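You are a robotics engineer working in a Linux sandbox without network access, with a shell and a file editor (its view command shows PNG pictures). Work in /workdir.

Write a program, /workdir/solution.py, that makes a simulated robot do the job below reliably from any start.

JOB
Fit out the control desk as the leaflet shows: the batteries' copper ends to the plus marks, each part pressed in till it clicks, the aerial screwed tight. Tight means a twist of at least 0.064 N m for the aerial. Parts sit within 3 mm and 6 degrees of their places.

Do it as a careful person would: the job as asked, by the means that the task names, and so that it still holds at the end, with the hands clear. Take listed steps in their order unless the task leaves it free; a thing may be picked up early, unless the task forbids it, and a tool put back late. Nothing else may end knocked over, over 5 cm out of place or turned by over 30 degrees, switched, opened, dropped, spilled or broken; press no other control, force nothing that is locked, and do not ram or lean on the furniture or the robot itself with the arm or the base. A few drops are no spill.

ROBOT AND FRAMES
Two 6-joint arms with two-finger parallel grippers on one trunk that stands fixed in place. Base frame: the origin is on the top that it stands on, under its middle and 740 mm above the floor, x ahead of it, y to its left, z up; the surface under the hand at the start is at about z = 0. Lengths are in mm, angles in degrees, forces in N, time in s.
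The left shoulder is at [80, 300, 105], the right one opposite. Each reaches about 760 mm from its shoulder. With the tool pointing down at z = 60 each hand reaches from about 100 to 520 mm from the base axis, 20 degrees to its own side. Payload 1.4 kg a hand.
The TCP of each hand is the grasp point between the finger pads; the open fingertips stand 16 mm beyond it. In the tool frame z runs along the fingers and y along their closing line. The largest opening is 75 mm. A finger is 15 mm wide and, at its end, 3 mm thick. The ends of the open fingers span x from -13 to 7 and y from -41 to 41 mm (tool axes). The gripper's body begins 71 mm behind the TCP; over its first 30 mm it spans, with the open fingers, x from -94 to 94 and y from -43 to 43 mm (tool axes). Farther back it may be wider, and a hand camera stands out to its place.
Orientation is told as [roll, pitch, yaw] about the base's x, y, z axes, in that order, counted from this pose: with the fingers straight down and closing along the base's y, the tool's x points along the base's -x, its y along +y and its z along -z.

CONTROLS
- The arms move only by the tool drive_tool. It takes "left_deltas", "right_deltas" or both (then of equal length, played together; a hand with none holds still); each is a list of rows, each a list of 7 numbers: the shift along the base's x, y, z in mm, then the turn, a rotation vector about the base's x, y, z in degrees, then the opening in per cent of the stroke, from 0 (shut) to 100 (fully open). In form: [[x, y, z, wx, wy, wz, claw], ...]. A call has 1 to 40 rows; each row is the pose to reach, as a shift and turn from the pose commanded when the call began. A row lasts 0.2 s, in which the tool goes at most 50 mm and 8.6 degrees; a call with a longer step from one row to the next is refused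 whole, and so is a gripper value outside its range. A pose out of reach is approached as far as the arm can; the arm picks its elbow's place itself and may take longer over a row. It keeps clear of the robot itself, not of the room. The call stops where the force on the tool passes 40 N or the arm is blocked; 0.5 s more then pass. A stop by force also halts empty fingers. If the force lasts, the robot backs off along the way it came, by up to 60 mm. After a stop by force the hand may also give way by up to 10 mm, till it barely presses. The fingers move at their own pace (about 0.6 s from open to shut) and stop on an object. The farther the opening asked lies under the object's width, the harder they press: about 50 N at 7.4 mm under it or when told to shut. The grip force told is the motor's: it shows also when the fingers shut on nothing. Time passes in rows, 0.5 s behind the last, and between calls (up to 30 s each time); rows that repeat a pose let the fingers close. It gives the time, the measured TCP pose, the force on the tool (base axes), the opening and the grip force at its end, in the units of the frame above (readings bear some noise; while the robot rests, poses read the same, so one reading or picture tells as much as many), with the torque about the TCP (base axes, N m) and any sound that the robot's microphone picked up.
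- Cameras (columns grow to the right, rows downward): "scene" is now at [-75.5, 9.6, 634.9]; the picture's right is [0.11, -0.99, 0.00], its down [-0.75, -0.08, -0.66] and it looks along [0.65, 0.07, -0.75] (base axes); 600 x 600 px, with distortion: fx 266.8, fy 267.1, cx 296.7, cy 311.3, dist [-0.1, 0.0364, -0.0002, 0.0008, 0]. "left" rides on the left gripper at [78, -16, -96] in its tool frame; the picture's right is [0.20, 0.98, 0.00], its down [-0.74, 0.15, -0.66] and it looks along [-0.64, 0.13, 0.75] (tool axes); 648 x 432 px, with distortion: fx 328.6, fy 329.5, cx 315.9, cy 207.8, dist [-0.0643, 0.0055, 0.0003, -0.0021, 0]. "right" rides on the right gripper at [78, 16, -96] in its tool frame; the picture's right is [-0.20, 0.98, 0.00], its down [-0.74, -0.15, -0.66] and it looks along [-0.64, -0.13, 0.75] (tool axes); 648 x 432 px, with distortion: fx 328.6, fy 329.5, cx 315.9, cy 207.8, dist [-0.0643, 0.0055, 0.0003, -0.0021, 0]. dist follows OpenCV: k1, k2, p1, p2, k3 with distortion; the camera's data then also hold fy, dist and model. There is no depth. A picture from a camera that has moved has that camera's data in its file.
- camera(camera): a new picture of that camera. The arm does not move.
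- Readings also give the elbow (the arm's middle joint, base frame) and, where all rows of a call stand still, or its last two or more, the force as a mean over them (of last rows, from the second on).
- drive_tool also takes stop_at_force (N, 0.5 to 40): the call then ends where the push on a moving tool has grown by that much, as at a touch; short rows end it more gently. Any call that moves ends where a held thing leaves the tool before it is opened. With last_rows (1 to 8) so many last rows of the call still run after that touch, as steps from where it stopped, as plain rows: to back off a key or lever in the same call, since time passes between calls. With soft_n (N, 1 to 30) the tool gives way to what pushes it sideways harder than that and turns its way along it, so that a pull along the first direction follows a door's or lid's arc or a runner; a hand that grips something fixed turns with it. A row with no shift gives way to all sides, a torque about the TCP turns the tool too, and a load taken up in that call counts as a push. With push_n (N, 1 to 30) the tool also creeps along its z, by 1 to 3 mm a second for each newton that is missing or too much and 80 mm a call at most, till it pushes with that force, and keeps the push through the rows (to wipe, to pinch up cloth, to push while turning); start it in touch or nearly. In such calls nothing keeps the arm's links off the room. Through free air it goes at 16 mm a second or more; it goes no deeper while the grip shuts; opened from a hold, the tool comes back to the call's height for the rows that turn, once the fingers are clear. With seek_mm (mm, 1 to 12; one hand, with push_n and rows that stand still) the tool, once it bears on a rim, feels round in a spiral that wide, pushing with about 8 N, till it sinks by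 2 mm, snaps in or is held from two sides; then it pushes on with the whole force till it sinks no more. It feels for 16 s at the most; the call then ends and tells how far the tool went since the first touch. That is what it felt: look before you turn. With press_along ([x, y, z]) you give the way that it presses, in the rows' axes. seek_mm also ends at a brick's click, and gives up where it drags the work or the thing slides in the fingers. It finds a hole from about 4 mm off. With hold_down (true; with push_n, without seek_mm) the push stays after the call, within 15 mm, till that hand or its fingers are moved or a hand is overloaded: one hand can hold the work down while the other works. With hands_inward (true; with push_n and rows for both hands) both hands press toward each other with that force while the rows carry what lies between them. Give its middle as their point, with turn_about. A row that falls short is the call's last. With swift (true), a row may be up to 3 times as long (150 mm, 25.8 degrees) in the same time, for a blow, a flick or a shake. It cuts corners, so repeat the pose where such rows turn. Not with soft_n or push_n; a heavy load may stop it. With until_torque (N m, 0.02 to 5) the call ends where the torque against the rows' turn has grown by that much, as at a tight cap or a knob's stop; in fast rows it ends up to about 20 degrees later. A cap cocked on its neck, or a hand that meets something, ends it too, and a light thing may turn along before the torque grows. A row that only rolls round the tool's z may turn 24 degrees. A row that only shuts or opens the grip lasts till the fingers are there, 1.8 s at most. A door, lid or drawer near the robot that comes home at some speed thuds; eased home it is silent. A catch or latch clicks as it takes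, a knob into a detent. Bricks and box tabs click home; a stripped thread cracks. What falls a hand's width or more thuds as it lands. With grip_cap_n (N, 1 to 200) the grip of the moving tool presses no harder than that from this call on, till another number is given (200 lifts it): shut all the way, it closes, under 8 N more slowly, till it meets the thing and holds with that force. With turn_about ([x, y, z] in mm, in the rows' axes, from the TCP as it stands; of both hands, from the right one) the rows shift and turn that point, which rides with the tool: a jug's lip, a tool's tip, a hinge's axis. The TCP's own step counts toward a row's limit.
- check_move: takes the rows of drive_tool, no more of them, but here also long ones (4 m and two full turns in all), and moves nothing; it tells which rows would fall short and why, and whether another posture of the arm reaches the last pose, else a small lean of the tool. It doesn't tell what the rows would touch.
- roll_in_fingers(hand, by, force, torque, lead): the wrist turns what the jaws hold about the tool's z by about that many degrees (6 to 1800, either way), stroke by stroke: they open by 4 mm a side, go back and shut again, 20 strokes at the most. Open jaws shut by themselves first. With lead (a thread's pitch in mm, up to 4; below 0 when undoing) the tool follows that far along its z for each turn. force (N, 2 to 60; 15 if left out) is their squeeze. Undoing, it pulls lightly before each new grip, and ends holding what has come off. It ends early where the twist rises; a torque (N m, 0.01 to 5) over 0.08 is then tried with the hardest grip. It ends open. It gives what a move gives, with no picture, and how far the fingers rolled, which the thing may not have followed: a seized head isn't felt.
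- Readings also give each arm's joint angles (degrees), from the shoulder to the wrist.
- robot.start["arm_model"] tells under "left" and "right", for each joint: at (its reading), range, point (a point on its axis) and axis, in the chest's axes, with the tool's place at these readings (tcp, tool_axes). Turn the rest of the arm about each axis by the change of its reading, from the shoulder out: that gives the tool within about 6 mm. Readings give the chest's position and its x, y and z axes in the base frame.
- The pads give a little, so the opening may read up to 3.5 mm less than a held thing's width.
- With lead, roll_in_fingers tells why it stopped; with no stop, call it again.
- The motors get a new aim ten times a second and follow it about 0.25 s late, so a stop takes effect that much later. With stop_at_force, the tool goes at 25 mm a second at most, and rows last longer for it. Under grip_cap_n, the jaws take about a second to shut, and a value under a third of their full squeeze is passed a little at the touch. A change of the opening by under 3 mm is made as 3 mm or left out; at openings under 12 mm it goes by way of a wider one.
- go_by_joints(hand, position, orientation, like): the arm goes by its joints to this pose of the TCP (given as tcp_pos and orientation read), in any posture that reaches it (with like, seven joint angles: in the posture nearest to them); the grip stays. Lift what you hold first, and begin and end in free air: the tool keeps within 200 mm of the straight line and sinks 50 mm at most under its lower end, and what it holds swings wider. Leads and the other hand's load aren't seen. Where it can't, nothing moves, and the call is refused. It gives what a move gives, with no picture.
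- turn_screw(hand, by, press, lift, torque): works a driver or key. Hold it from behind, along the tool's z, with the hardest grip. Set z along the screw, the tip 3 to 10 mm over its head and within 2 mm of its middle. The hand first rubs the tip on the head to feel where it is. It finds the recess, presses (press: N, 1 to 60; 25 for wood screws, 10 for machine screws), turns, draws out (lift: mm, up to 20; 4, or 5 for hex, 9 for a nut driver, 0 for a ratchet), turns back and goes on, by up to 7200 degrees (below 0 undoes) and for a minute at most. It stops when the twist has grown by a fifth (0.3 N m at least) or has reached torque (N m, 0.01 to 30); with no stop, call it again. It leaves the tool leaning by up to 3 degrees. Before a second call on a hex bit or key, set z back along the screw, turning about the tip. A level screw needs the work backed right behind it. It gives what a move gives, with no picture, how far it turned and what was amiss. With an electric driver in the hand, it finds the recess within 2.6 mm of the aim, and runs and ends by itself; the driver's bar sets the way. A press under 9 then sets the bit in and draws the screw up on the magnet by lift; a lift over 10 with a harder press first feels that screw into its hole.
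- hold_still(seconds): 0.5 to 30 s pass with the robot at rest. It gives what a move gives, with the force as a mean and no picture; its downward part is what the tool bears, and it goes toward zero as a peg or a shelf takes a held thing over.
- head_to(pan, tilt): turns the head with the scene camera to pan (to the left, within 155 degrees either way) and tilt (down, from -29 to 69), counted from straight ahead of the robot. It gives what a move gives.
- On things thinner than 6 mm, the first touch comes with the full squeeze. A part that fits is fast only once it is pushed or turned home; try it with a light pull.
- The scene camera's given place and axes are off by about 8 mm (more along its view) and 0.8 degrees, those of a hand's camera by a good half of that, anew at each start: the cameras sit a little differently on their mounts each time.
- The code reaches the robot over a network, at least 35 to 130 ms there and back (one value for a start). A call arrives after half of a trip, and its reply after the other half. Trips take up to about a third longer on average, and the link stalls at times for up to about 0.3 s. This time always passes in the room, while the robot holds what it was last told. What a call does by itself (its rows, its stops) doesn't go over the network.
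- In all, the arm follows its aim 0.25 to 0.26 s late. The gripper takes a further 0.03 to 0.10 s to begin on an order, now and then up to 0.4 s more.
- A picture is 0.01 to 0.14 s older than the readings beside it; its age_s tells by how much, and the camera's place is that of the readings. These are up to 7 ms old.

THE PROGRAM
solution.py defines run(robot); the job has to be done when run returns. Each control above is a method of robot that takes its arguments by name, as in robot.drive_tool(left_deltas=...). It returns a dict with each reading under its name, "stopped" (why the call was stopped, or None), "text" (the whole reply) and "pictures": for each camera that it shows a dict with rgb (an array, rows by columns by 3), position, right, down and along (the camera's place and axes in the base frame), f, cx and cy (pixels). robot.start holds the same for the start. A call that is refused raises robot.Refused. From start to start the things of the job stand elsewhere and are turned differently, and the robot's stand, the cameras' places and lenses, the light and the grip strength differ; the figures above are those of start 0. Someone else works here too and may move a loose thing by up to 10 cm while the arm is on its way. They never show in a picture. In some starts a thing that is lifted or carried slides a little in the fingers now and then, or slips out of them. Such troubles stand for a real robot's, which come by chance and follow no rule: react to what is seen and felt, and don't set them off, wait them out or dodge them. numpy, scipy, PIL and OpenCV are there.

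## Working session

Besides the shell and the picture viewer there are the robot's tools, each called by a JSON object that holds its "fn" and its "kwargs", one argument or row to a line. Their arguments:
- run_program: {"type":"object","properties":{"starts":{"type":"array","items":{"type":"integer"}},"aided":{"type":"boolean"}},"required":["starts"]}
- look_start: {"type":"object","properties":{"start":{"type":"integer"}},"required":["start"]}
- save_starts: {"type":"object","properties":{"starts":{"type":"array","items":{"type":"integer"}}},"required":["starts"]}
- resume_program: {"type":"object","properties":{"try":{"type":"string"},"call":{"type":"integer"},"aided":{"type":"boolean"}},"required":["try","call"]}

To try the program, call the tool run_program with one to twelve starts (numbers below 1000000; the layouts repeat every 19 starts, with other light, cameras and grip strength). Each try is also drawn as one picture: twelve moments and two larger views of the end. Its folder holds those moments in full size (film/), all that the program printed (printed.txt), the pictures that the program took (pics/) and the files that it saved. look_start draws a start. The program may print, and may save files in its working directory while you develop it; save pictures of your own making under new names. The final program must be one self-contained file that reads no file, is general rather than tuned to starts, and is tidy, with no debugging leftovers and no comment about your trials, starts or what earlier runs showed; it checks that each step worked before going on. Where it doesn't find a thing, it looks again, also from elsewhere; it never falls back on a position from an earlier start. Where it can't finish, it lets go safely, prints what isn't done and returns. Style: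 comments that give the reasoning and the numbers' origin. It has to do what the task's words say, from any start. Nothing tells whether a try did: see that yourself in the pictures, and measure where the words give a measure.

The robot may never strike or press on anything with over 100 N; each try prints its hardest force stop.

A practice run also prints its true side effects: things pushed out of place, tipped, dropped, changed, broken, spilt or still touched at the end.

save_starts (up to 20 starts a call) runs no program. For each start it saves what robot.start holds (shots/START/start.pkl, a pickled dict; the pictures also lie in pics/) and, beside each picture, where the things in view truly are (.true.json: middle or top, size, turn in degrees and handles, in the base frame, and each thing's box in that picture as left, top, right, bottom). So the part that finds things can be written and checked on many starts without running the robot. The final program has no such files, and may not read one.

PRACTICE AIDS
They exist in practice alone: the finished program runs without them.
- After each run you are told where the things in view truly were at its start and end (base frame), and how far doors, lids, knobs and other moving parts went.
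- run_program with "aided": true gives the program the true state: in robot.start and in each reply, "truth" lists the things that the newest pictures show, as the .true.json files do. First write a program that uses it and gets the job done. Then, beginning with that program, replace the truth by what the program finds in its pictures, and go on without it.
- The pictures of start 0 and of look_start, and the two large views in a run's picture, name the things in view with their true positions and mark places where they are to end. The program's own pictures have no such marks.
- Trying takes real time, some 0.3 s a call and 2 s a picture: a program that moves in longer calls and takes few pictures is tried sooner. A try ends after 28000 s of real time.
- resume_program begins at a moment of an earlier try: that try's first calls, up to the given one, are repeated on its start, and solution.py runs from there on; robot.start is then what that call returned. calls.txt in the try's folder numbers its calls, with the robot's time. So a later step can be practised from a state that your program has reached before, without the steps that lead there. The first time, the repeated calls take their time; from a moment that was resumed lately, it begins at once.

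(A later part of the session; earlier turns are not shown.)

{"fn": "run_program", "kwargs": {
  "starts": [121,122,123,124,125,126,127,128,129,130,131,132],
  "aided": false
}}

```text
start 121: the program ran to its end; ended at 886 s after 664 calls; force stops 0; side effects: none; picture: runs/026_start121/film.png
truly, at the start (base frame, mm): control desk middle [320.0, 13.0, 35.0], turned 28.0 degrees; battery middle [199.0, 327.0, 16.0], turned 101.0 degrees; battery middle [255.0, 245.0, 16.0], turned 90.0 degrees; battery middle [315.0, 161.0, 16.0], turned -178.0 degrees; battery middle [404.0, 236.0, 16.0], turned -111.0 degrees; battery cover middle [430.0, -266.0, 20.0], turned 179.0 degrees; radio module middle [249.0, -221.0, 22.0], turned 80.0 degrees; trim knob middle [212.0, -130.0, 19.0], turned -90.0 degrees; arming plug middle [257.0, -129.0, 18.0], turned 79.0 degrees; joystick module middle [416.0, 174.0, 25.0], turned 129.0 degrees; joystick module middle [318.0, -140.0, 25.0], turned -29.0 degrees; aerial middle [350.0, 318.0, 55.0], turned -90.0 degrees; teal t-shirt middle [293.0, -461.0, 32.0], its own corners (two of the hem, then the upper outer ends) [[214.0, -465.0, 1.0], [286.0, -457.0, 1.0], [342.0, -559.0, 1.0], [238.0, -384.0, 1.0]], the middle of its top edge [377.0, -483.0, 5.0], 21% lying open; radio board middle [320.0, 40.0, 12.0], turned -90.0 degrees; duster middle [281.0, 564.0, 18.0], its own corners [[375.0, 616.0, 5.0], [372.0, 529.0, 10.0], [190.0, 557.0, 1.0], [243.0, 650.0, 1.0]], 25% lying open; control desk leaflet middle [599.0, 15.0, 133.0], turned -90.0 degrees
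truly, at the end (base frame, mm): control desk middle [319.0, 14.0, 35.0], turned 28.0 degrees; battery cover middle [328.0, -2.0, 52.0], turned -152.0 degrees; radio module middle [269.0, 39.0, 50.0], turned 28.0 degrees; trim knob middle [329.0, 68.0, 59.0], turned -134.0 degrees; arming plug middle [376.0, 94.0, 52.0], turned 164.0 degrees; joystick module middle [406.0, 40.0, 61.0], turned -152.0 degrees; joystick module middle [249.0, -44.0, 61.0], turned 117.0 degrees; aerial middle [219.0, 10.0, 96.0], turned 107.0 degrees; teal t-shirt middle [293.0, -461.0, 32.0], its own corners (two of the hem, then the upper outer ends) [[214.0, -465.0, 1.0], [286.0, -457.0, 1.0], [342.0, -559.0, 1.0], [238.0, -384.0, 1.0]], the middle of its top edge [377.0, -483.0, 5.0], 21% lying open; duster middle [281.0, 564.0, 18.0], its own corners [[375.0, 616.0, 5.0], [372.0, 529.0, 10.0], [190.0, 557.0, 1.0], [243.0, 650.0, 1.0]], 25% lying open
joystick module: the robot won't bring its arm that way
The desk is fitted out.

start 122: the program ran to its end; ended at 808 s after 546 calls; force stops 0; side effects: none; picture: runs/026_start122/film.png
truly, at the start (base frame, mm): control desk middle [296.0, 1.0, 35.0], turned 8.0 degrees; battery middle [125.0, 175.0, 7.0], turned -50.0 degrees; battery middle [249.0, 333.0, 16.0], turned 136.0 degrees; battery middle [467.0, 215.0, 16.0], turned 74.0 degrees; battery middle [362.0, 179.0, 16.0], turned -4.0 degrees; battery cover middle [426.0, -253.0, 20.0], turned 173.0 degrees; radio module middle [260.0, -222.0, 22.0], turned 154.0 degrees; trim knob middle [212.0, -130.0, 19.0], turned -90.0 degrees; arming plug middle [212.0, -210.0, 28.0], turned -90.0 degrees; joystick module middle [427.0, 127.0, 25.0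], turned 172.0 degrees; joystick module middle [285.0, -145.0, 37.0], turned -102.0 degrees; aerial middle [350.0, 318.0, 55.0], turned -90.0 degrees; teal t-shirt middle [293.0, -461.0, 32.0], its own corners (two of the hem, then the upper outer ends) [[214.0, -465.0, 1.0], [286.0, -457.0, 1.0], [342.0, -559.0, 1.0], [238.0, -384.0, 1.0]], the middle of its top edge [377.0, -483.0, 5.0], 21% lying open; radio board middle [320.0, 40.0, 12.0], turned -90.0 degrees; control desk leaflet middle [608.0, 82.0, 133.0], turned -92.0 degrees; duster middle [281.0, 564.0, 18.0], its own corners [[375.0, 616.0, 5.0], [372.0, 529.0, 10.0], [190.0, 557.0, 1.0], [243.0, 650.0, 1.0]], 25% lying open
truly, at the end (base frame, mm): control desk middle [296.0, 1.0, 35.0], turned 8.0 degrees; battery cover middle [298.0, -17.0, 52.0], turned -172.0 degrees; radio module middle [258.0, 42.0, 50.0], turned 8.0 degrees; trim knob middle [323.0, 49.0, 59.0], turned -10.0 degrees; arming plug middle [377.0, 57.0, 52.0], turned -55.0 degrees; joystick module middle [386.0, -4.0, 62.0], turned -82.0 degrees; joystick module middle [210.0, -30.0, 61.0], turned -82.0 degrees; aerial middle [200.0, 32.0, 96.0], turned -151.0 degrees; teal t-shirt middle [293.0, -461.0, 32.0], its own corners (two of the hem, then the upper outer ends) [[214.0, -465.0, 1.0], [286.0, -457.0, 1.0], [342.0, -559.0, 1.0], [238.0, -384.0, 1.0]], the middle of its top edge [377.0, -483.0, 5.0], 21% lying open; duster middle [281.0, 564.0, 18.0], its own corners [[375.0, 616.0, 5.0], [372.0, 529.0, 10.0], [190.0, 557.0, 1.0], [243.0, 650.0, 1.0]], 25% lying open
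The desk is fitted out.

start 123: the program ran to its end; ended at 968 s after 689 calls; force stops 0; side effects: none; picture: runs/026_start123/film.png
truly, at the start (base frame, mm): control desk middle [261.0, 36.0, 35.0], turned -110.0 degrees; battery middle [161.0, 321.0, 14.0], turned -179.0 degrees; battery middle [255.0, 245.0, 16.0], turned 90.0 degrees; battery middle [433.0, -7.0, 16.0], turned 88.0 degrees; battery middle [312.0, 240.0, 16.0], turned -12.0 degrees; battery cover middle [421.0, -210.0, 20.0], turned -88.0 degrees; radio module middle [290.0, -237.0, 22.0], turned -120.0 degrees; trim knob middle [212.0, -130.0, 19.0], turned -90.0 degrees; arming plug middle [207.0, -166.0, 18.0], turned 84.0 degrees; joystick module middle [401.0, 205.0, 25.0], turned -148.0 degrees; joystick module middle [269.0, -134.0, 25.0], turned 122.0 degrees; aerial middle [350.0, 318.0, 55.0], turned -90.0 degrees; teal t-shirt middle [293.0, -461.0, 32.0], its own corners (two of the hem, then the upper outer ends) [[214.0, -465.0, 1.0], [286.0, -457.0, 1.0], [342.0, -559.0, 1.0], [238.0, -384.0, 1.0]], the middle of its top edge [377.0, -483.0, 5.0], 21% lying open; radio board middle [320.0, 40.0, 12.0], turned -90.0 degrees; control desk leaflet middle [600.0, 77.0, 133.0], turned -92.0 degrees; duster middle [281.0, 564.0, 18.0], its own corners [[375.0, 616.0, 5.0], [372.0, 529.0, 10.0], [190.0, 557.0, 1.0], [243.0, 650.0, 1.0]], 25% lying open
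truly, at the end (base frame, mm): control desk middle [261.0, 36.0, 35.0], turned -110.0 degrees; battery cover middle [244.0, 42.0, 52.0], turned -110.0 degrees; radio module middle [315.0, 50.0, 50.0], turned -110.0 degrees; trim knob middle [290.0, -11.0, 59.0], turned 176.0 degrees; arming plug middle [272.0, -62.0, 52.0], turned -118.0 degrees; joystick module middle [275.0, 126.0, 61.0], turned -21.0 degrees; joystick module middle [213.0, -41.0, 61.0], turned -110.0 degrees; aerial middle [334.0, 105.0, 96.0], turned -122.0 degrees; teal t-shirt middle [293.0, -461.0, 32.0], its own corners (two of the hem, then the upper outer ends) [[214.0, -465.0, 1.0], [286.0, -457.0, 1.0], [342.0, -559.0, 1.0], [238.0, -384.0, 1.0]], the middle of its top edge [377.0, -483.0, 5.0], 21% lying open; duster middle [281.0, 564.0, 18.0], its own corners [[375.0, 616.0, 5.0], [372.0, 529.0, 10.0], [190.0, 557.0, 1.0], [243.0, 650.0, 1.0]], 25% lying open
battery: no battery is found that can be taken
battery: no battery is found that can be taken
The desk is fitted out.

start 124: the program ran to its end; ended at 1111 s after 809 calls; force stops 1, the hardest at 41 N; side effects: none; picture: runs/026_start124/film.png
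truly, at the start (base frame, mm): control desk middle [330.0, 40.0, 35.0], turned -90.0 degrees; battery middle [205.0, 317.0, 16.0], turned -150.0 degrees; battery middle [255.0, 245.0, 16.0], turned 90.0 degrees; battery middle [446.0, 81.0, 16.0], turned 48.0 degrees; battery middle [410.0, 256.0, 16.0], turned -42.0 degrees; battery cover middle [416.0, -245.0, 20.0], turned -101.0 degrees; radio module middle [278.0, -239.0, 22.0], turned -122.0 degrees; trim knob middle [212.0, -130.0, 19.0], turned -90.0 degrees; arming plug middle [234.0, -191.0, 18.0], turned 49.0 degrees; joystick module middle [438.0, 154.0, 25.0], turned 140.0 degrees; joystick module middle [450.0, 21.0, 25.0], turned -82.0 degrees; aerial middle [350.0, 318.0, 55.0], turned -90.0 degrees; teal t-shirt middle [293.0, -461.0, 32.0], its own corners (two of the hem, then the upper outer ends) [[214.0, -465.0, 1.0], [286.0, -457.0, 1.0], [342.0, -559.0, 1.0], [238.0, -384.0, 1.0]], the middle of its top edge [377.0, -483.0, 5.0], 21% lying open; radio board middle [320.0, 40.0, 12.0], turned -90.0 degrees; duster middle [281.0, 564.0, 18.0], its own corners [[375.0, 616.0, 5.0], [372.0, 529.0, 10.0], [190.0, 557.0, 1.0], [243.0, 650.0, 1.0]], 25% lying open; control desk leaflet middle [598.0, 54.0, 133.0], turned -88.0 degrees
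truly, at the end (base frame, mm): control desk middle [330.0, 41.0, 35.0], turned -89.0 degrees; battery cover middle [312.0, 41.0, 52.0], turned -90.0 degrees; radio module middle [376.0, 74.0, 50.0], turned -89.0 degrees; trim knob middle [374.0, 8.0, 59.0], turned -137.0 degrees; arming plug middle [375.0, -46.0, 52.0], turned -177.0 degrees; joystick module middle [313.0, -47.0, 62.0], turned 1.0 degrees; joystick module middle [311.0, 131.0, 62.0], turned -90.0 degrees; aerial middle [373.0, 132.0, 96.0], turned -5.0 degrees; teal t-shirt middle [293.0, -461.0, 32.0], its own corners (two of the hem, then the upper outer ends) [[214.0, -465.0, 1.0], [286.0, -457.0, 1.0], [342.0, -559.0, 1.0], [238.0, -384.0, 1.0]], the middle of its top edge [377.0, -483.0, 5.0], 21% lying open; duster middle [281.0, 564.0, 18.0], its own corners [[375.0, 616.0, 5.0], [372.0, 529.0, 10.0], [190.0, 557.0, 1.0], [243.0, 650.0, 1.0]], 25% lying open
arming plug: the arming plug doesn't click
arming plug: the arming plug doesn't click
arming plug: the arming plug doesn't click
No click was heard from the arming plug, but it sits as deep as it should.
The desk is fitted out.

start 125: the program ran to its end; ended at 784 s after 571 calls; force stops 0; side effects: none; picture: runs/026_start125/film.png
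truly, at the start (base frame, mm): control desk middle [266.0, 74.0, 35.0], turned 3.0 degrees; battery middle [184.0, 303.0, 16.0], turned 163.0 degrees; battery middle [255.0, 386.0, 16.0], turned 165.0 degrees; battery middle [301.0, 345.0, 16.0], turned -90.0 degrees; battery middle [347.0, 345.0, 16.0], turned -90.0 degrees; battery cover middle [395.0, -82.0, 20.0], turned -87.0 degrees; radio module middle [292.0, -121.0, 26.0], turned -75.0 degrees; trim knob middle [208.0, -49.0, 19.0], turned 85.0 degrees; arming plug middle [240.0, -103.0, 18.0], turned 4.0 degrees; joystick module middle [451.0, 173.0, 25.0], turned 81.0 degrees; joystick module middle [304.0, 286.0, 25.0], turned 122.0 degrees; aerial middle [350.0, 418.0, 55.0], turned -90.0 degrees; teal t-shirt middle [293.0, -361.0, 32.0], its own corners (two of the hem, then the upper outer ends) [[214.0, -365.0, 1.0], [286.0, -357.0, 1.0], [342.0, -459.0, 1.0], [238.0, -284.0, 1.0]], the middle of its top edge [377.0, -383.0, 5.0], 21% lying open; control desk leaflet middle [603.0, 251.0, 133.0], turned -90.0 degrees; radio board middle [320.0, 140.0, 12.0], turned -90.0 degrees; duster middle [281.0, 664.0, 18.0], its own corners [[375.0, 716.0, 5.0], [372.0, 629.0, 10.0], [190.0, 657.0, 1.0], [243.0, 750.0, 1.0]], 25% lying open
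truly, at the end (base frame, mm): control desk middle [266.0, 74.0, 35.0], turned 2.0 degrees; battery cover middle [267.0, 57.0, 52.0], turned -178.0 degrees; radio module middle [232.0, 119.0, 50.0], turned 2.0 degrees; trim knob middle [298.0, 120.0, 59.0], turned 89.0 degrees; arming plug middle [352.0, 122.0, 52.0], turned -133.0 degrees; joystick module middle [355.0, 60.0, 62.0], turned 93.0 degrees; joystick module middle [178.0, 53.0, 61.0], turned 92.0 degrees; aerial middle [174.0, 115.0, 96.0], turned -159.0 degrees; teal t-shirt middle [293.0, -361.0, 32.0], its own corners (two of the hem, then the upper outer ends) [[214.0, -365.0, 1.0], [286.0, -357.0, 1.0], [342.0, -459.0, 1.0], [238.0, -284.0, 1.0]], the middle of its top edge [377.0, -383.0, 5.0], 21% lying open
battery: the robot won't bring its arm that way
The desk is fitted out.

start 126: the program ran to its end; ended at 894 s after 670 calls; force stops 0; side effects: none; picture: runs/026_start126/film.png
truly, at the start (base frame, mm): control desk middle [330.0, 40.0, 35.0], turned -90.0 degrees; battery middle [155.0, 249.0, 12.0], turned -172.0 degrees; battery middle [60.0, 103.0, 7.0], turned 160.0 degrees; battery middle [281.0, 217.0, 16.0], turned 121.0 degrees; battery middle [436.0, -12.0, 16.0], turned -162.0 degrees; battery cover middle [439.0, -260.0, 20.0], turned 15.0 degrees; radio module middle [292.0, -221.0, 26.0], turned -75.0 degrees; trim knob middle [212.0, -130.0, 19.0], turned -90.0 degrees; arming plug middle [212.0, -210.0, 28.0], turned -90.0 degrees; joystick module middle [349.0, 201.0, 25.0], turned -16.0 degrees; joystick module middle [290.0, -110.0, 25.0], turned 37.0 degrees; aerial middle [350.0, 318.0, 55.0], turned -90.0 degrees; teal t-shirt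 middle [293.0, -461.0, 32.0], its own corners (two of the hem, then the upper outer ends) [[214.0, -465.0, 1.0], [286.0, -457.0, 1.0], [342.0, -559.0, 1.0], [238.0, -384.0, 1.0]], the middle of its top edge [377.0, -483.0, 5.0], 21% lying open; control desk leaflet middle [592.0, 96.0, 133.0], turned -88.0 degrees; radio board middle [320.0, 40.0, 12.0], turned -90.0 degrees; duster middle [281.0, 564.0, 18.0], its own corners [[375.0, 616.0, 5.0], [372.0, 529.0, 10.0], [190.0, 557.0, 1.0], [243.0, 650.0, 1.0]], 25% lying open
truly, at the end (base frame, mm): control desk middle [330.0, 41.0, 35.0], turned -90.0 degrees; battery cover middle [312.0, 41.0, 52.0], turned 90.0 degrees; radio module middle [376.0, 73.0, 50.0], turned -90.0 degrees; trim knob middle [374.0, 7.0, 59.0], turned -125.0 degrees; arming plug middle [374.0, -47.0, 52.0], turned -54.0 degrees; joystick module middle [312.0, -48.0, 61.0], turned 1.0 degrees; joystick module middle [312.0, 130.0, 61.0], turned 90.0 degrees; aerial middle [374.0, 131.0, 96.0], turned 149.0 degrees; teal t-shirt middle [293.0, -461.0, 32.0], its own corners (two of the hem, then the upper outer ends) [[214.0, -465.0, 1.0], [286.0, -457.0, 1.0], [342.0, -559.0, 1.0], [238.0, -384.0, 1.0]], the middle of its top edge [377.0, -483.0, 5.0], 21% lying open; duster middle [281.0, 564.0, 18.0], its own corners [[375.0, 616.0, 5.0], [372.0, 529.0, 10.0], [190.0, 557.0, 1.0], [243.0, 650.0, 1.0]], 25% lying open
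battery: the robot won't bring its arm that way
battery: the robot won't bring its arm that way
battery: there is no room to take the battery that way
joystick module: the joystick module isn't as it was last seen
The desk is fitted out.

start 127: the program ran to its end; ended at 936 s after 660 calls; force stops 0; side effects: none; picture: runs/026_start127/film.png
truly, at the start (base frame, mm): control desk middle [294.0, -78.0, 35.0], turned -89.0 degrees; battery middle [67.0, 163.0, 7.0], turned -165.0 degrees; battery middle [256.0, 169.0, 16.0], turned 90.0 degrees; battery middle [406.0, 156.0, 16.0], turned -106.0 degrees; battery middle [354.0, 109.0, 16.0], turned -14.0 degrees; battery cover middle [395.0, -282.0, 20.0], turned -87.0 degrees; radio module middle [296.0, -292.0, 22.0], turned 59.0 degrees; trim knob middle [221.0, -271.0, 19.0], turned 25.0 degrees; arming plug middle [212.0, -310.0, 28.0], turned -90.0 degrees; joystick module middle [449.0, -34.0, 25.0], turned 158.0 degrees; joystick module middle [414.0, -184.0, 25.0], turned -11.0 degrees; aerial middle [350.0, 218.0, 55.0], turned -90.0 degrees; duster middle [281.0, 464.0, 18.0], its own corners [[375.0, 516.0, 5.0], [372.0, 429.0, 10.0], [190.0, 457.0, 1.0], [243.0, 550.0, 1.0]], 25% lying open; radio board middle [320.0, -60.0, 12.0], turned -90.0 degrees; teal t-shirt middle [293.0, -561.0, 32.0], its own corners (two of the hem, then the upper outer ends) [[214.0, -565.0, 1.0], [286.0, -557.0, 1.0], [342.0, -659.0, 1.0], [238.0, -484.0, 1.0]], the middle of its top edge [377.0, -583.0, 5.0], 21% lying open; control desk leaflet middle [604.0, -53.0, 133.0], turned -89.0 degrees
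truly, at the end (base frame, mm): control desk middle [302.0, -72.0, 35.0], turned -84.0 degrees; battery cover middle [284.0, -74.0, 52.0], turned 96.0 degrees; radio module middle [345.0, -36.0, 51.0], turned -84.0 degrees; trim knob middle [349.0, -101.0, 59.0], turned -44.0 degrees; arming plug middle [354.0, -155.0, 52.0], turned -154.0 degrees; joystick module middle [275.0, 15.0, 61.0], turned -175.0 degrees; joystick module middle [293.0, -162.0, 61.0], turned -84.0 degrees; aerial middle [337.0, 22.0, 96.0], turned -1.0 degrees; duster middle [281.0, 464.0, 18.0], its own corners [[375.0, 516.0, 5.0], [372.0, 429.0, 10.0], [190.0, 457.0, 1.0], [243.0, 550.0, 1.0]], 25% lying open; teal t-shirt middle [293.0, -561.0, 32.0], its own corners (two of the hem, then the upper outer ends) [[214.0, -565.0, 1.0], [286.0, -557.0, 1.0], [342.0, -659.0, 1.0], [238.0, -484.0, 1.0]], the middle of its top edge [377.0, -583.0, 5.0], 21% lying open
battery: the battery isn't as it was last seen
battery: the battery isn't as it was last seen
joystick module: the fingers don't get to their place
The desk is fitted out.

start 128: the program ran to its end; ended at 921 s after 674 calls; force stops 0; side effects: none; picture: runs/026_start128/film.png
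truly, at the start (base frame, mm): control desk middle [214.0, -59.0, 35.0], turned -46.0 degrees; battery middle [142.0, 207.0, 16.0], turned 121.0 degrees; battery middle [133.0, 95.0, 16.0], turned 5.0 degrees; battery middle [352.0, 143.0, 16.0], turned 89.0 degrees; battery middle [297.0, 145.0, 16.0], turned -90.0 degrees; battery cover middle [373.0, -364.0, 20.0], turned 37.0 degrees; radio module middle [215.0, -327.0, 22.0], turned 164.0 degrees; trim knob middle [161.0, -243.0, 19.0], turned -52.0 degrees; arming plug middle [162.0, -310.0, 28.0], turned -90.0 degrees; joystick module middle [403.0, -125.0, 25.0], turned -44.0 degrees; joystick module middle [249.0, -232.0, 25.0], turned 176.0 degrees; aerial middle [300.0, 218.0, 55.0], turned -90.0 degrees; duster middle [231.0, 464.0, 18.0], its own corners [[325.0, 516.0, 5.0], [322.0, 429.0, 10.0], [140.0, 457.0, 1.0], [193.0, 550.0, 1.0]], 25% lying open; control desk leaflet middle [550.0, -64.0, 133.0], turned -88.0 degrees; radio board middle [270.0, -60.0, 12.0], turned -90.0 degrees; teal t-shirt middle [243.0, -561.0, 32.0], its own corners (two of the hem, then the upper outer ends) [[164.0, -565.0, 1.0], [236.0, -557.0, 1.0], [292.0, -659.0, 1.0], [188.0, -484.0, 1.0]], the middle of its top edge [327.0, -583.0, 5.0], 21% lying open
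truly, at the end (base frame, mm): control desk middle [214.0, -58.0, 35.0], turned -46.0 degrees; battery cover middle [201.0, -71.0, 52.0], turned 134.0 degrees; radio module middle [225.0, -3.0, 50.0], turned -47.0 degrees; trim knob middle [269.0, -53.0, 59.0], turned 9.0 degrees; arming plug middle [306.0, -92.0, 52.0], turned -103.0 degrees; joystick module middle [262.0, -135.0, 62.0], turned -136.0 degrees; joystick module middle [139.0, -6.0, 61.0], turned -136.0 degrees; aerial middle [184.0, 37.0, 96.0], turned 119.0 degrees; duster middle [231.0, 464.0, 18.0], its own corners [[325.0, 516.0, 5.0], [322.0, 429.0, 10.0], [140.0, 457.0, 1.0], [193.0, 550.0, 1.0]], 25% lying open; teal t-shirt middle [243.0, -561.0, 32.0], its own corners (two of the hem, then the upper outer ends) [[164.0, -565.0, 1.0], [236.0, -557.0, 1.0], [292.0, -659.0, 1.0], [188.0, -484.0, 1.0]], the middle of its top edge [327.0, -583.0, 5.0], 21% lying open
battery: the robot won't bring its arm that way
radio module: the robot won't bring its arm that way
The desk is fitted out.

start 129: the program ran to its end; ended at 1044 s after 747 calls; force stops 0; side effects: none; picture: runs/026_start129/film.png
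truly, at the start (base frame, mm): control desk middle [282.0, 32.0, 35.0], turned -64.0 degrees; battery middle [196.0, 320.0, 16.0], turned -60.0 degrees; battery middle [255.0, 245.0, 16.0], turned 90.0 degrees; battery middle [501.0, 149.0, 7.0], turned 92.0 degrees; battery middle [469.0, 241.0, 16.0], turned -91.0 degrees; battery cover middle [405.0, -263.0, 20.0], turned 40.0 degrees; radio module middle [292.0, -221.0, 26.0], turned -75.0 degrees; trim knob middle [223.0, -154.0, 19.0], turned 144.0 degrees; arming plug middle [239.0, -222.0, 18.0], turned 136.0 degrees; joystick module middle [393.0, 250.0, 25.0], turned -74.0 degrees; joystick module middle [455.0, -50.0, 25.0], turned 17.0 degrees; aerial middle [350.0, 318.0, 55.0], turned -90.0 degrees; teal t-shirt middle [293.0, -461.0, 32.0], its own corners (two of the hem, then the upper outer ends) [[214.0, -465.0, 1.0], [286.0, -457.0, 1.0], [342.0, -559.0, 1.0], [238.0, -384.0, 1.0]], the middle of its top edge [377.0, -483.0, 5.0], 21% lying open; control desk leaflet middle [605.0, 91.0, 133.0], turned -88.0 degrees; radio board middle [320.0, 40.0, 12.0], turned -90.0 degrees; duster middle [281.0, 564.0, 18.0], its own corners [[375.0, 616.0, 5.0], [372.0, 529.0, 10.0], [190.0, 557.0, 1.0], [243.0, 650.0, 1.0]], 25% lying open
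truly, at the end (base frame, mm): control desk middle [282.0, 32.0, 35.0], turned -64.0 degrees; battery cover middle [265.0, 24.0, 52.0], turned 116.0 degrees; radio module middle [309.0, 81.0, 51.0], turned -64.0 degrees; trim knob middle [336.0, 21.0, 59.0], turned 131.0 degrees; arming plug middle [360.0, -28.0, 52.0], turned -162.0 degrees; joystick module middle [304.0, -56.0, 61.0], turned -154.0 degrees; joystick module middle [227.0, 104.0, 62.0], turned -64.0 degrees; aerial middle [282.0, 132.0, 96.0], turned -17.0 degrees; teal t-shirt middle [293.0, -461.0, 32.0], its own corners (two of the hem, then the upper outer ends) [[214.0, -465.0, 1.0], [286.0, -457.0, 1.0], [342.0, -559.0, 1.0], [238.0, -384.0, 1.0]], the middle of its top edge [377.0, -483.0, 5.0], 21% lying open; duster middle [281.0, 564.0, 18.0], its own corners [[375.0, 616.0, 5.0], [372.0, 529.0, 10.0], [190.0, 557.0, 1.0], [243.0, 650.0, 1.0]], 25% lying open
battery: the battery isn't as it was last seen
battery: the fingers don't get to their place
battery: the fingers don't get to their place
battery: the fingers don't get to their place
battery: the fingers don't get to their place
battery: there is no room to take the battery that way
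battery: no battery is found that can be taken
battery: no battery is found that can be taken
battery: no battery is found that can be taken
battery: no battery is found that can be taken
battery: no battery is found that can be taken
battery: no battery is found that can be taken
battery: no battery is found that can be taken
battery: no battery is found that can be taken
The desk is fitted out.

start 130: the program ran to its end; ended at 858 s after 634 calls; force stops 0; side effects: none; picture: runs/026_start130/film.png
truly, at the start (base frame, mm): control desk middle [289.0, 115.0, 35.0], turned 28.0 degrees; battery middle [127.0, 471.0, 7.0], turned 134.0 degrees; battery middle [246.0, 375.0, 16.0], turned -132.0 degrees; battery middle [456.0, 337.0, 16.0], turned 127.0 degrees; battery middle [468.0, 190.0, 16.0], turned -77.0 degrees; battery cover middle [417.0, -158.0, 20.0], turned 2.0 degrees; radio module middle [286.0, -87.0, 22.0], turned 106.0 degrees; trim knob middle [212.0, -30.0, 19.0], turned -90.0 degrees; arming plug middle [212.0, -110.0, 28.0], turned -90.0 degrees; joystick module middle [333.0, 289.0, 25.0], turned 175.0 degrees; joystick module middle [353.0, -62.0, 25.0], turned 148.0 degrees; aerial middle [350.0, 418.0, 55.0], turned -90.0 degrees; teal t-shirt middle [293.0, -361.0, 32.0], its own corners (two of the hem, then the upper outer ends) [[214.0, -365.0, 1.0], [286.0, -357.0, 1.0], [342.0, -459.0, 1.0], [238.0, -284.0, 1.0]], the middle of its top edge [377.0, -383.0, 5.0], 21% lying open; radio board middle [320.0, 140.0, 12.0], turned -90.0 degrees; control desk leaflet middle [608.0, 89.0, 133.0], turned -90.0 degrees; duster middle [281.0, 664.0, 18.0], its own corners [[375.0, 716.0, 5.0], [372.0, 629.0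, 10.0], [190.0, 657.0, 1.0], [243.0, 750.0, 1.0]], 25% lying open
truly, at the end (base frame, mm): control desk middle [288.0, 115.0, 35.0], turned 28.0 degrees; battery cover middle [297.0, 99.0, 52.0], turned 28.0 degrees; radio module middle [239.0, 141.0, 50.0], turned 28.0 degrees; trim knob middle [298.0, 170.0, 59.0], turned -73.0 degrees; arming plug middle [346.0, 196.0, 52.0], turned -63.0 degrees; joystick module middle [218.0, 58.0, 61.0], turned -63.0 degrees; joystick module middle [376.0, 141.0, 61.0], turned 118.0 degrees; aerial middle [188.0, 112.0, 96.0], turned -67.0 degrees; teal t-shirt middle [293.0, -361.0, 32.0], its own corners (two of the hem, then the upper outer ends) [[214.0, -365.0, 1.0], [286.0, -357.0, 1.0], [342.0, -459.0, 1.0], [238.0, -284.0, 1.0]], the middle of its top edge [377.0, -383.0, 5.0], 21% lying open
battery cover: the fingers missed the battery cover
joystick module: the robot won't bring its arm that way
joystick module: the robot won't bring its arm that way
The desk is fitted out.

start 131: the program ran to its end; ended at 953 s after 649 calls; force stops 0; side effects: none; picture: runs/026_start131/film.png
truly, at the start (base frame, mm): control desk middle [271.0, 16.0, 35.0], turned -12.0 degrees; battery middle [206.0, 319.0, 16.0], turned -26.0 degrees; battery middle [248.0, 245.0, 16.0], turned 91.0 degrees; battery middle [294.0, 246.0, 16.0], turned -89.0 degrees; battery middle [287.0, 187.0, 16.0], turned 167.0 degrees; battery cover middle [404.0, -272.0, 19.0], turned -2.0 degrees; radio module middle [276.0, -223.0, 22.0], turned 127.0 degrees; trim knob middle [212.0, -131.0, 19.0], turned -89.0 degrees; arming plug middle [214.0, -211.0, 28.0], turned -89.0 degrees; joystick module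 middle [384.0, 169.0, 25.0], turned 76.0 degrees; joystick module middle [273.0, -117.0, 25.0], turned 137.0 degrees; aerial middle [341.0, 319.0, 55.0], turned -89.0 degrees; teal t-shirt middle [293.0, -461.0, 32.0], its own corners (two of the hem, then the upper outer ends) [[214.0, -465.0, 1.0], [286.0, -457.0, 1.0], [342.0, -559.0, 1.0], [238.0, -384.0, 1.0]], the middle of its top edge [377.0, -483.0, 5.0], 21% lying open; radio board middle [317.0, 41.0, 12.0], turned -89.0 degrees; duster middle [281.0, 564.0, 18.0], its own corners [[375.0, 616.0, 5.0], [372.0, 529.0, 10.0], [190.0, 557.0, 1.0], [243.0, 650.0, 1.0]], 25% lying open; control desk leaflet middle [601.0, 7.0, 133.0], turned -94.0 degrees
truly, at the end (base frame, mm): control desk middle [271.0, 16.0, 35.0], turned -12.0 degrees; battery cover middle [268.0, -2.0, 52.0], turned -12.0 degrees; radio module middle [249.0, 68.0, 51.0], turned -11.0 degrees; trim knob middle [314.0, 52.0, 59.0], turned 128.0 degrees; arming plug middle [366.0, 41.0, 52.0], turned -45.0 degrees; joystick module middle [181.0, 17.0, 61.0], turned 169.0 degrees; joystick module middle [354.0, -20.0, 62.0], turned 168.0 degrees; aerial middle [192.0, 77.0, 96.0], turned -84.0 degrees; teal t-shirt middle [293.0, -461.0, 32.0], its own corners (two of the hem, then the upper outer ends) [[214.0, -465.0, 1.0], [286.0, -457.0, 1.0], [342.0, -559.0, 1.0], [238.0, -384.0, 1.0]], the middle of its top edge [377.0, -483.0, 5.0], 21% lying open; duster middle [281.0, 564.0, 18.0], its own corners [[375.0, 616.0, 5.0], [372.0, 529.0, 10.0], [190.0, 557.0, 1.0], [243.0, 650.0, 1.0]], 25% lying open
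battery: the robot won't bring its arm that way
battery: the robot won't bring its arm that way
battery: the robot won't bring its arm that way
battery cover: no battery cover is found that can be taken
battery cover: the battery cover isn't as it was last seen
trim knob: the fingers missed the trim knob
The desk is fitted out.

start 132: the program ran to its end; ended at 922 s after 680 calls; force stops 0; side effects: none; picture: runs/026_start132/film.png
truly, at the start (base frame, mm): control desk middle [325.0, -58.0, 35.0], turned -90.0 degrees; battery middle [107.0, 151.0, 7.0], turned -59.0 degrees; battery middle [251.0, 147.0, 16.0], turned 90.0 degrees; battery middle [367.0, 92.0, 16.0], turned 170.0 degrees; battery middle [369.0, 153.0, 16.0], turned -117.0 degrees; battery cover middle [389.0, -281.0, 20.0], turned -87.0 degrees; radio module middle [296.0, -305.0, 22.0], turned 110.0 degrees; trim knob middle [230.0, -276.0, 19.0], turned -13.0 degrees; arming plug middle [217.0, -338.0, 18.0], turned -83.0 degrees; joystick module middle [440.0, 93.0, 25.0], turned 54.0 degrees; joystick module middle [279.0, -243.0, 37.0], turned -102.0 degrees; aerial middle [346.0, 220.0, 55.0], turned -90.0 degrees; duster middle [281.0, 464.0, 18.0], its own corners [[375.0, 516.0, 5.0], [372.0, 429.0, 10.0], [190.0, 457.0, 1.0], [243.0, 550.0, 1.0]], 25% lying open; radio board middle [315.0, -58.0, 12.0], turned -90.0 degrees; teal t-shirt middle [293.0, -561.0, 32.0], its own corners (two of the hem, then the upper outer ends) [[214.0, -565.0, 1.0], [286.0, -557.0, 1.0], [342.0, -659.0, 1.0], [238.0, -484.0, 1.0]], the middle of its top edge [377.0, -583.0, 5.0], 21% lying open; control desk leaflet middle [605.0, -52.0, 133.0], turned -93.0 degrees
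truly, at the end (base frame, mm): control desk middle [325.0, -58.0, 35.0], turned -90.0 degrees; battery cover middle [307.0, -58.0, 52.0], turned -90.0 degrees; radio module middle [371.0, -26.0, 50.0], turned -90.0 degrees; trim knob middle [368.0, -92.0, 59.0], turned -65.0 degrees; arming plug middle [368.0, -146.0, 52.0], turned -125.0 degrees; joystick module middle [306.0, -147.0, 61.0], turned 180.0 degrees; joystick module middle [307.0, 30.0, 62.0], turned 0.0 degrees; aerial middle [369.0, 32.0, 96.0], turned 138.0 degrees; duster middle [281.0, 464.0, 18.0], its own corners [[375.0, 516.0, 5.0], [372.0, 429.0, 10.0], [190.0, 457.0, 1.0], [243.0, 550.0, 1.0]], 25% lying open; teal t-shirt middle [293.0, -561.0, 32.0], its own corners (two of the hem, then the upper outer ends) [[214.0, -565.0, 1.0], [286.0, -557.0, 1.0], [342.0, -659.0, 1.0], [238.0, -484.0, 1.0]], the middle of its top edge [377.0, -583.0, 5.0], 21% lying open
The desk is fitted out.
```

```bash
cd /workdir/runs; ls 026_start124 026_start124/film; ls 026_start124/pics | wc -l; grep -n -i click 026_start124/calls.txt | head -30; head -5 026_start124/calls.txt
```

```text
026_start124:
calls.txt
film
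film.png
pics
printed.txt
solution.py

026_start124/film:
00_0s.png
01_45s.png
02_89s.png
03_128s.png
04_181s.png
05_257s.png
06_403s.png
07_554s.png
08_723s.png
09_846s.png
10_989s.png
11_1111s.png
292
1 5.2 s drive_tool
2 7.9 s drive_tool
3 8.0 s camera
4 14.2 s drive_tool
5 14.3 s camera
```

View /workdir/runs/026_start124/film.png

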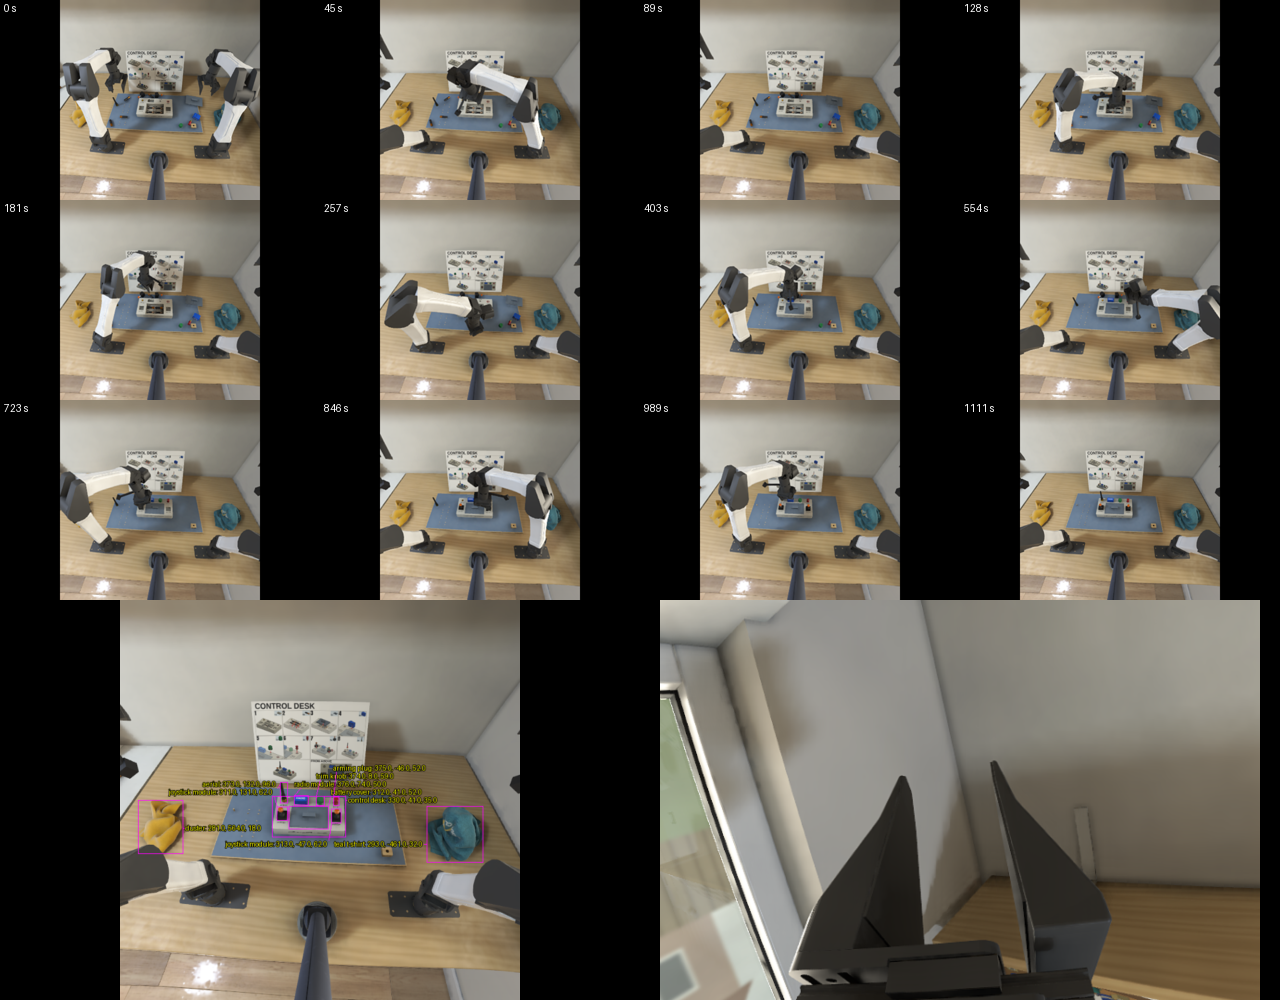

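View /workdir/runs/026_start129/film.png

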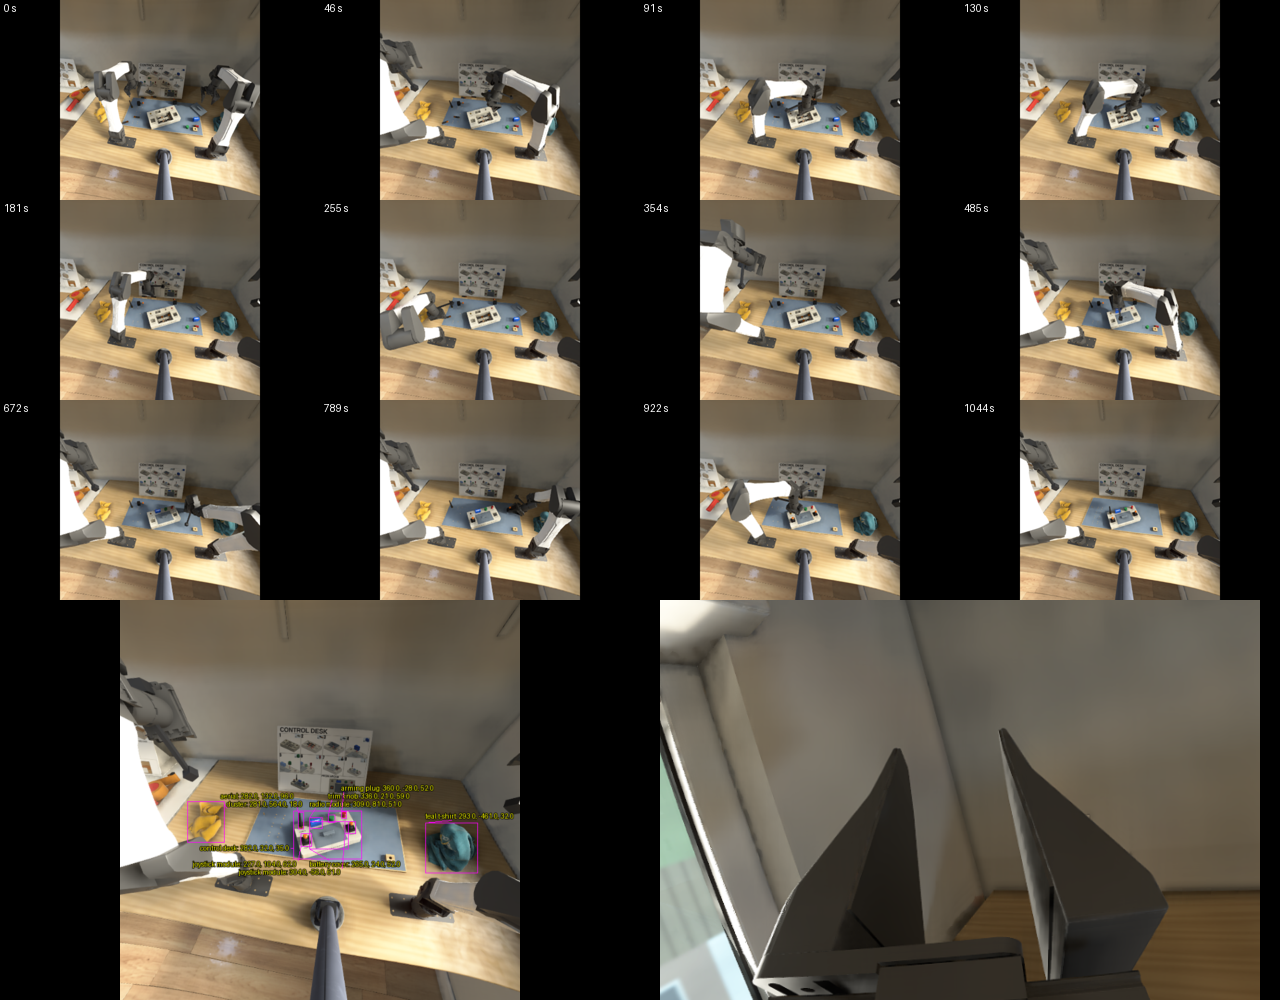

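```bash
cd /workdir; wc -l src/*; cat src/80_job.py; ls runs/026_start124/pics | head -20; cat dev/lg.sh
```

```text
   176 src/10_geometry.py
   155 src/20_shapes.py
    33 src/25_colours.py
   211 src/30_vision.py
    71 src/40_hand.py
   159 src/45_desk.py
    46 src/46_room.py
   151 src/47_parts.py
   330 src/48_finding.py
    83 src/50_space.py
   200 src/55_arm.py
   188 src/60_bench.py
   211 src/65_planning.py
   153 src/70_surveying.py
   170 src/75_handling.py
   222 src/78_fitting.py
    88 src/79_screwing.py
    97 src/80_job.py
  2744 total


# ---------------------------------------------------------------------------
# The job
# ---------------------------------------------------------------------------

ATTEMPTS = 16  # as many moves as one seat may take


class Job(Screwer):
    def prepare(self):
        """Calibrates both arms and looks round. Tells whether that worked."""
        waiting = list(self.arms)
        for _ in range(3):
            try:
                while waiting:
                    self.calibrate(waiting[0])
                    del waiting[0]
                self.survey(KINDS, 14)
                self.bench.surveyed = True
                log("SURVEY", self.bench.plus, [int(self.bench.wanting(kind)) for kind in KINDS], self.bench.board[:2, 3], heading(self.bench.board[:2, 0]))  #DEV
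                return True
            except (Setback, self.robot.Refused) as setback:
                print(f"Looking round: {setback}")
                with suppress(Setback, self.robot.Refused):
                    self.find_desk_again()
        return False

    def step(self, seat):
        """One move toward filling the seat, from whatever the state of things is."""
        bench = self.bench
        if bench.desk_in_doubt:
            self.find_desk_again()
        for arm in self.arms:
            self.feel_load(arm)
            if arm.load is not None:
                self.set_down(arm)
        if seat.filled:
            return self.tighten(seat) if seat.kind is AERIAL else self.press_again(seat)
        self.survey([seat.kind], 5)
        plan = best_plan(bench, self.arms, seat)
        if plan is None:
            bench.failures.clear()
            if bench.loose(seat.kind):
                bench.leeway = min(bench.leeway + 1.5, 4.5)
            bench.distrust(bench.loose(seat.kind))
            raise Setback(f"no {seat.kind.name} is found that can be taken")
        log("PLAN", seat.kind.name, plan.thing.place, plan.arm.hand, plan.hold, plan.cost, plan.stopover is not None)  #DEV
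        try:
            self.take(plan)
            if plan.stopover is None:
                self.fit_in(plan.arm, seat, self.put_on if seat.kind is AERIAL else self.press_in)
            else:
                self.set_down(plan.arm, plan.stopover)
        except Setback as setback:
            bench.mishaps[plan.hold] += 3 if isinstance(setback, OutOfReach) else 12
            raise

    def fill(self, seat):
        """Goes on till the seat's part is home, or till the attempts are used up."""
        self.bench.leeway = self.bench.demand = attempts = 0.0
        self.bench.mishaps = np.zeros(len(seat.kind.holds))
        while not seat.home and attempts < ATTEMPTS:
            attempts += 1
            try:
                self.step(seat)
            except (Setback, self.robot.Refused) as setback:
                log("SETBACK", setback)  #DEV
                print(f"{seat.kind.name}: {setback}")
                attempts -= 0.75 * isinstance(setback, OutOfReach)  # nothing has been moved for such a try
                for arm in self.arms:
                    self.withdraw(arm)
        return seat.home

    def clear_away(self):
        for arm in self.arms:
            with suppress(Setback, self.robot.Refused):
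                if arm.load is not None:
                    self.set_down(arm)
            with suppress(Setback, self.robot.Refused):
                self.park(arm)


def run(robot):
    robot = Spy(robot)  #DEV
    try:
        job = Job(robot)
    except Setback as setback:
        return print(f"Nothing is fitted: {setback}.")
    if job.prepare():
        for seat in job.bench.seats:  # in the leaflet's order, so none is skipped
            if not job.fill(seat):
                break
    job.clear_away()
    missing = [seat.kind.name for seat in job.bench.seats if not seat.home]
    print("Not fitted: " + ", ".join(missing) if missing else "The desk is fitted out.")
    print("t", robot.t, "cpu %.0f" % _time.process_time(), "pics", robot.pics)  #DEV
000_left.json
000_left.png
000_right.json
000_right.png
000_scene.json
000_scene.png
004_left.json
004_left.png
007_left.json
007_left.png
010_left.json
010_left.png
014_right.json
014_right.png
017_right.json
017_right.png
020_right.json
020_right.png
022_right.json
022_right.png
#!/bin/bash
# lg.sh RUN [from-regex] : compact log
sed -n "/${2:-PLAN}/,\$p" /workdir/runs/$1/dev.txt | sed 's/ !! stops so far: [0-9]*\(, the hardest at [0-9]* N\)\?$//' | grep -v "^  #.* pic \|ease miss\|^   aim\|^   desk" | awk '!/^  #/ || /!!/' | cut -c1-${W:-170} | uniq
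```

```bash
cd /workdir; cat src/70*.py
```

```text
# ---------------------------------------------------------------------------
# Getting about and looking round
# ---------------------------------------------------------------------------


class Surveyor:
    """Moves the arms through free air, calibrates them on the desk and finds the loose parts."""

    def __init__(self, robot):
        self.robot = robot
        self.bench = self.first_look()
        self.arms = [Arm(robot, hand, self.bench.calibration) for hand in SIDE]

    def first_look(self):
        picture = self.robot.start["pictures"]["scene"]
        for pan, tilt in ((0, 50), (-20, 45), (20, 45)):
            try:
                return Bench(picture)
            except Setback:
                self.robot.head_to(pan=pan, tilt=tilt)
                picture = self.robot.camera(camera="scene")["pictures"]["scene"]
        return Bench(picture)

    def other(self, arm):
        return self.arms[arm is self.arms[0]]

    def route(self, arm, q, opening=0.0):
        idle = self.other(arm)
        return find_route(arm, q, self.bench.obstacles(arm.load) + arm_boxes(idle.hand, idle.q), opening)

    def park(self, arm):
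        if abs(arm.q - PARKED[arm.hand]).max() > 5:
            arm.follow(self.route(arm, PARKED[arm.hand]))

    def travel(self, arm, q, opening=None):
        """One arm works at a time; the other waits high up on its own side."""
        self.park(self.other(arm))
        self.carry(arm, self.route(arm, q, opening or 0.0), opening)

    def carry(self, arm, route, opening=None):
        start = arm.tool
        arm.follow(route, opening)
        self.feel_load(arm, start)

    def feel_load(self, arm, since=None):
        """Fingers that have shut have lost their part, here or on the way from the pose since."""
        if arm.load is not None and arm.width < 2:
            thing, arm.load, self.bench.spilled = arm.load, None, True
            self.bench.lose(thing, [pose[:3, 3] for pose in poses_between(arm.tool if since is None else since, arm.tool, 60.0, 360.0)])
            raise Setback(f"the {thing.kind.name} has slipped out of the fingers")

    def clear_postures(self, arm, tools, margin):
        """The joint angles of those tool poses that are in easy reach and have this much room."""
        q = self.bench.calibration.joints(arm.hand, tools)
        q = q[joint_room(q) > 5]
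        idle = other_hand(arm.hand)
        boxes = self.bench.obstacles() + arm_boxes(idle, PARKED[idle])
        return q[room_at(arm, q, hand_spheres(arm.hand, OPEN), boxes) > margin] if len(q) else q

    def calibrate(self, arm):
        """Three pictures of the desk from different sides give the arm's joint offsets and the camera's mount."""
        bench, calibration = self.bench, self.bench.calibration
        yaw, tilt = grid(np.arange(-180, 180, 15.0), (0, -15, -25))
        postures = self.clear_postures(arm, shift(*bench.desk[:3, 3]) @ rot_z(yaw) @ rot_y(tilt) @ TOOL_DOWN @ shift(z=-105), 12)
        sights = unit((forward(arm.hand, postures) @ arm.mount)[:, :3, 3] - bench.desk[:3, 3])
        pictures, tried, views, mounted = [self.robot.start["pictures"][arm.hand]], [], [], 0.0
        while len(views) < 3:
            if len(tried) >= min(8, len(postures)):
                raise Setback(f"the {arm.hand} hand's camera doesn't find the desk")
            effort = abs(postures - arm.q).sum(1) / 3000
            tried.append(np.argmin(effort + (sights @ sights[tried].T).max(1) if tried else effort))
            self.travel(arm, postures[tried[-1]])
            pictures.append(arm.look().picture)
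            if not views:
                arm.mount, mounted = find_mount(arm.hand, pictures)
            view = arm.view(pictures[-1])
            # The scene camera's picture is too coarse to be sure which way round the desk stands.
            starts = [(bench.desk, 15, 2.5)] if views else [(bench.desk @ rot_z(flip), 39, 7.5) for flip in (0, 180)]
            seen = max((search_desk(bench.outline, view, *start) for start in starts), key=lambda found: found.count)
            log("  desk", gap(bench.desk, seen.pose), seen.share, seen.count, "mount", mounted)  #DEV
            if seen.share > 0.7 and seen.count > 100 and mounted > 0.6:
                if apart(bench.desk, seen.pose)[1] > 90:
                    calibration.move_desk(bench.desk @ rot_z(180))
                before = bench.desk
                calibration.learn(arm.hand, arm.q, seen)
                bench.move_all(bench.desk @ inverse(before))
                views.append((view, inverse(seen.pose) @ view.pose))
        arm.balance = desk_balance(views[0][0], views[0][0].pose @ inverse(views[0][1]))
        for view, from_desk in views:
            view = arm.view(view.picture, bench.desk @ from_desk @ inverse(arm.mount))
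            bench.read_marks(view, bench.desk)
            bench.absorb(view)

    def plan_lookouts(self, arm, spots):
        """Postures from which the hand's camera looks down on the bench, and which spots each one shows well."""
        x, y, yaw, pitch = grid(np.arange(60, 480, 70.0), SIDE[arm.hand] * np.arange(-60, 510, 70.0),
                                np.arange(-180, 180, 45.0), (0.0, 22.0))
        tools = shift(x, y, 160) @ rot_z(yaw) @ rot_y(pitch) @ TOOL_DOWN
        postures = self.clear_postures(arm, tools, 20)
        view = View(self.robot.start["pictures"][arm.hand], arm.mount)
        cover_hand(view, STILL, OPEN)
        view.blocked = cv2.dilate(view.blocked, np.ones((31, 31), np.uint8))  # room for the rest of a part
        view.blocked[:25] = view.blocked[-25:] = view.blocked[:, :25] = view.blocked[:, -25:] = 1
        view.blockers, shown = self.bench.blockers() + ARM_FEET, []
        for view.pose in self.bench.calibration.tool(arm.hand, postures) @ arm.mount:
            shown.append(view.sees(spots) * ramp(norm(spots - view.eye), 430, 320))
        return postures, np.array(shown)

    def survey(self, kinds, limit):
        """Looks round, with at most limit pictures, until all parts of these kinds are found.
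        A doubtful one gets two more looks from close by."""
        bench, lookouts, looks = self.bench, None, {}
        spots = apply(bench.board, SPOTS)
        spots[:, 2] = bench.ground().height(spots) + 5
        for _ in range(limit):
            weights = np.max([bench.interest[kind] * (bench.wanting(kind, bench.demand) > 0) for kind in kinds], 0)
            doubtful = [thing for thing in bench.things if thing.score < SURE and thing.kind in kinds and looks.get(thing, 0) < 2]
            urgent = 10 * weights.max() or 1.0
            for thing in doubtful:
                weights[norm(spots - thing.place) < 40] += urgent
            if not weights.any():
                break
            lookouts = lookouts or [self.plan_lookouts(arm, spots) for arm in self.arms]
            choices = []
            for arm, (postures, shown) in zip(self.arms, lookouts):
                effort = 200 + abs(postures - arm.q).max(1) + 150 * (abs(self.other(arm).q - PARKED[other_hand(arm.hand)]).max() > 5)
                worth = shown @ weights / effort
                choices.append((worth.max(), worth.argmax(), arm, postures, shown))
            _, best, arm, postures, shown = max(choices, key=lambda choice: choice[0])
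            seen = shown[best].copy()
            for thing in doubtful:
                looks[thing] = looks.get(thing, 0) + seen[norm(spots - thing.place).argmin()]
            # The next look should come from somewhere else.
            shown *= np.minimum(abs(postures - postures[best]).max(1) / 80, 1)[:, None]
            self.travel(arm, postures[best], OPEN)
            for kind in bench.absorb(arm.look()):
                bench.interest[kind] *= 1 - 0.85 * seen

    def find_desk_again(self):
        """Looks from above, with both arms out of the way."""
        for arm in self.arms:
            self.park(arm)
        picture = self.robot.camera(camera="scene")["pictures"]["scene"]
        desk, score = desk_from_above(View(picture, None, neutralising(picture["rgb"])), self.bench.board)
        log("scene again", desk, score)  #DEV
        self.bench.desk_in_doubt = False
        poses = [desk_pose(*desk) @ rot_z(flip) for flip in (0, 180)]
        pose = min(poses, key=lambda pose: apart(pose, self.bench.desk)[1])
        mm, degrees = apart(pose, self.bench.desk)
        if score > 0.3 and (mm > 20 or degrees > 5):  # less may be the scene camera's own error
            self.bench.calibration.move_desk(pose)
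```

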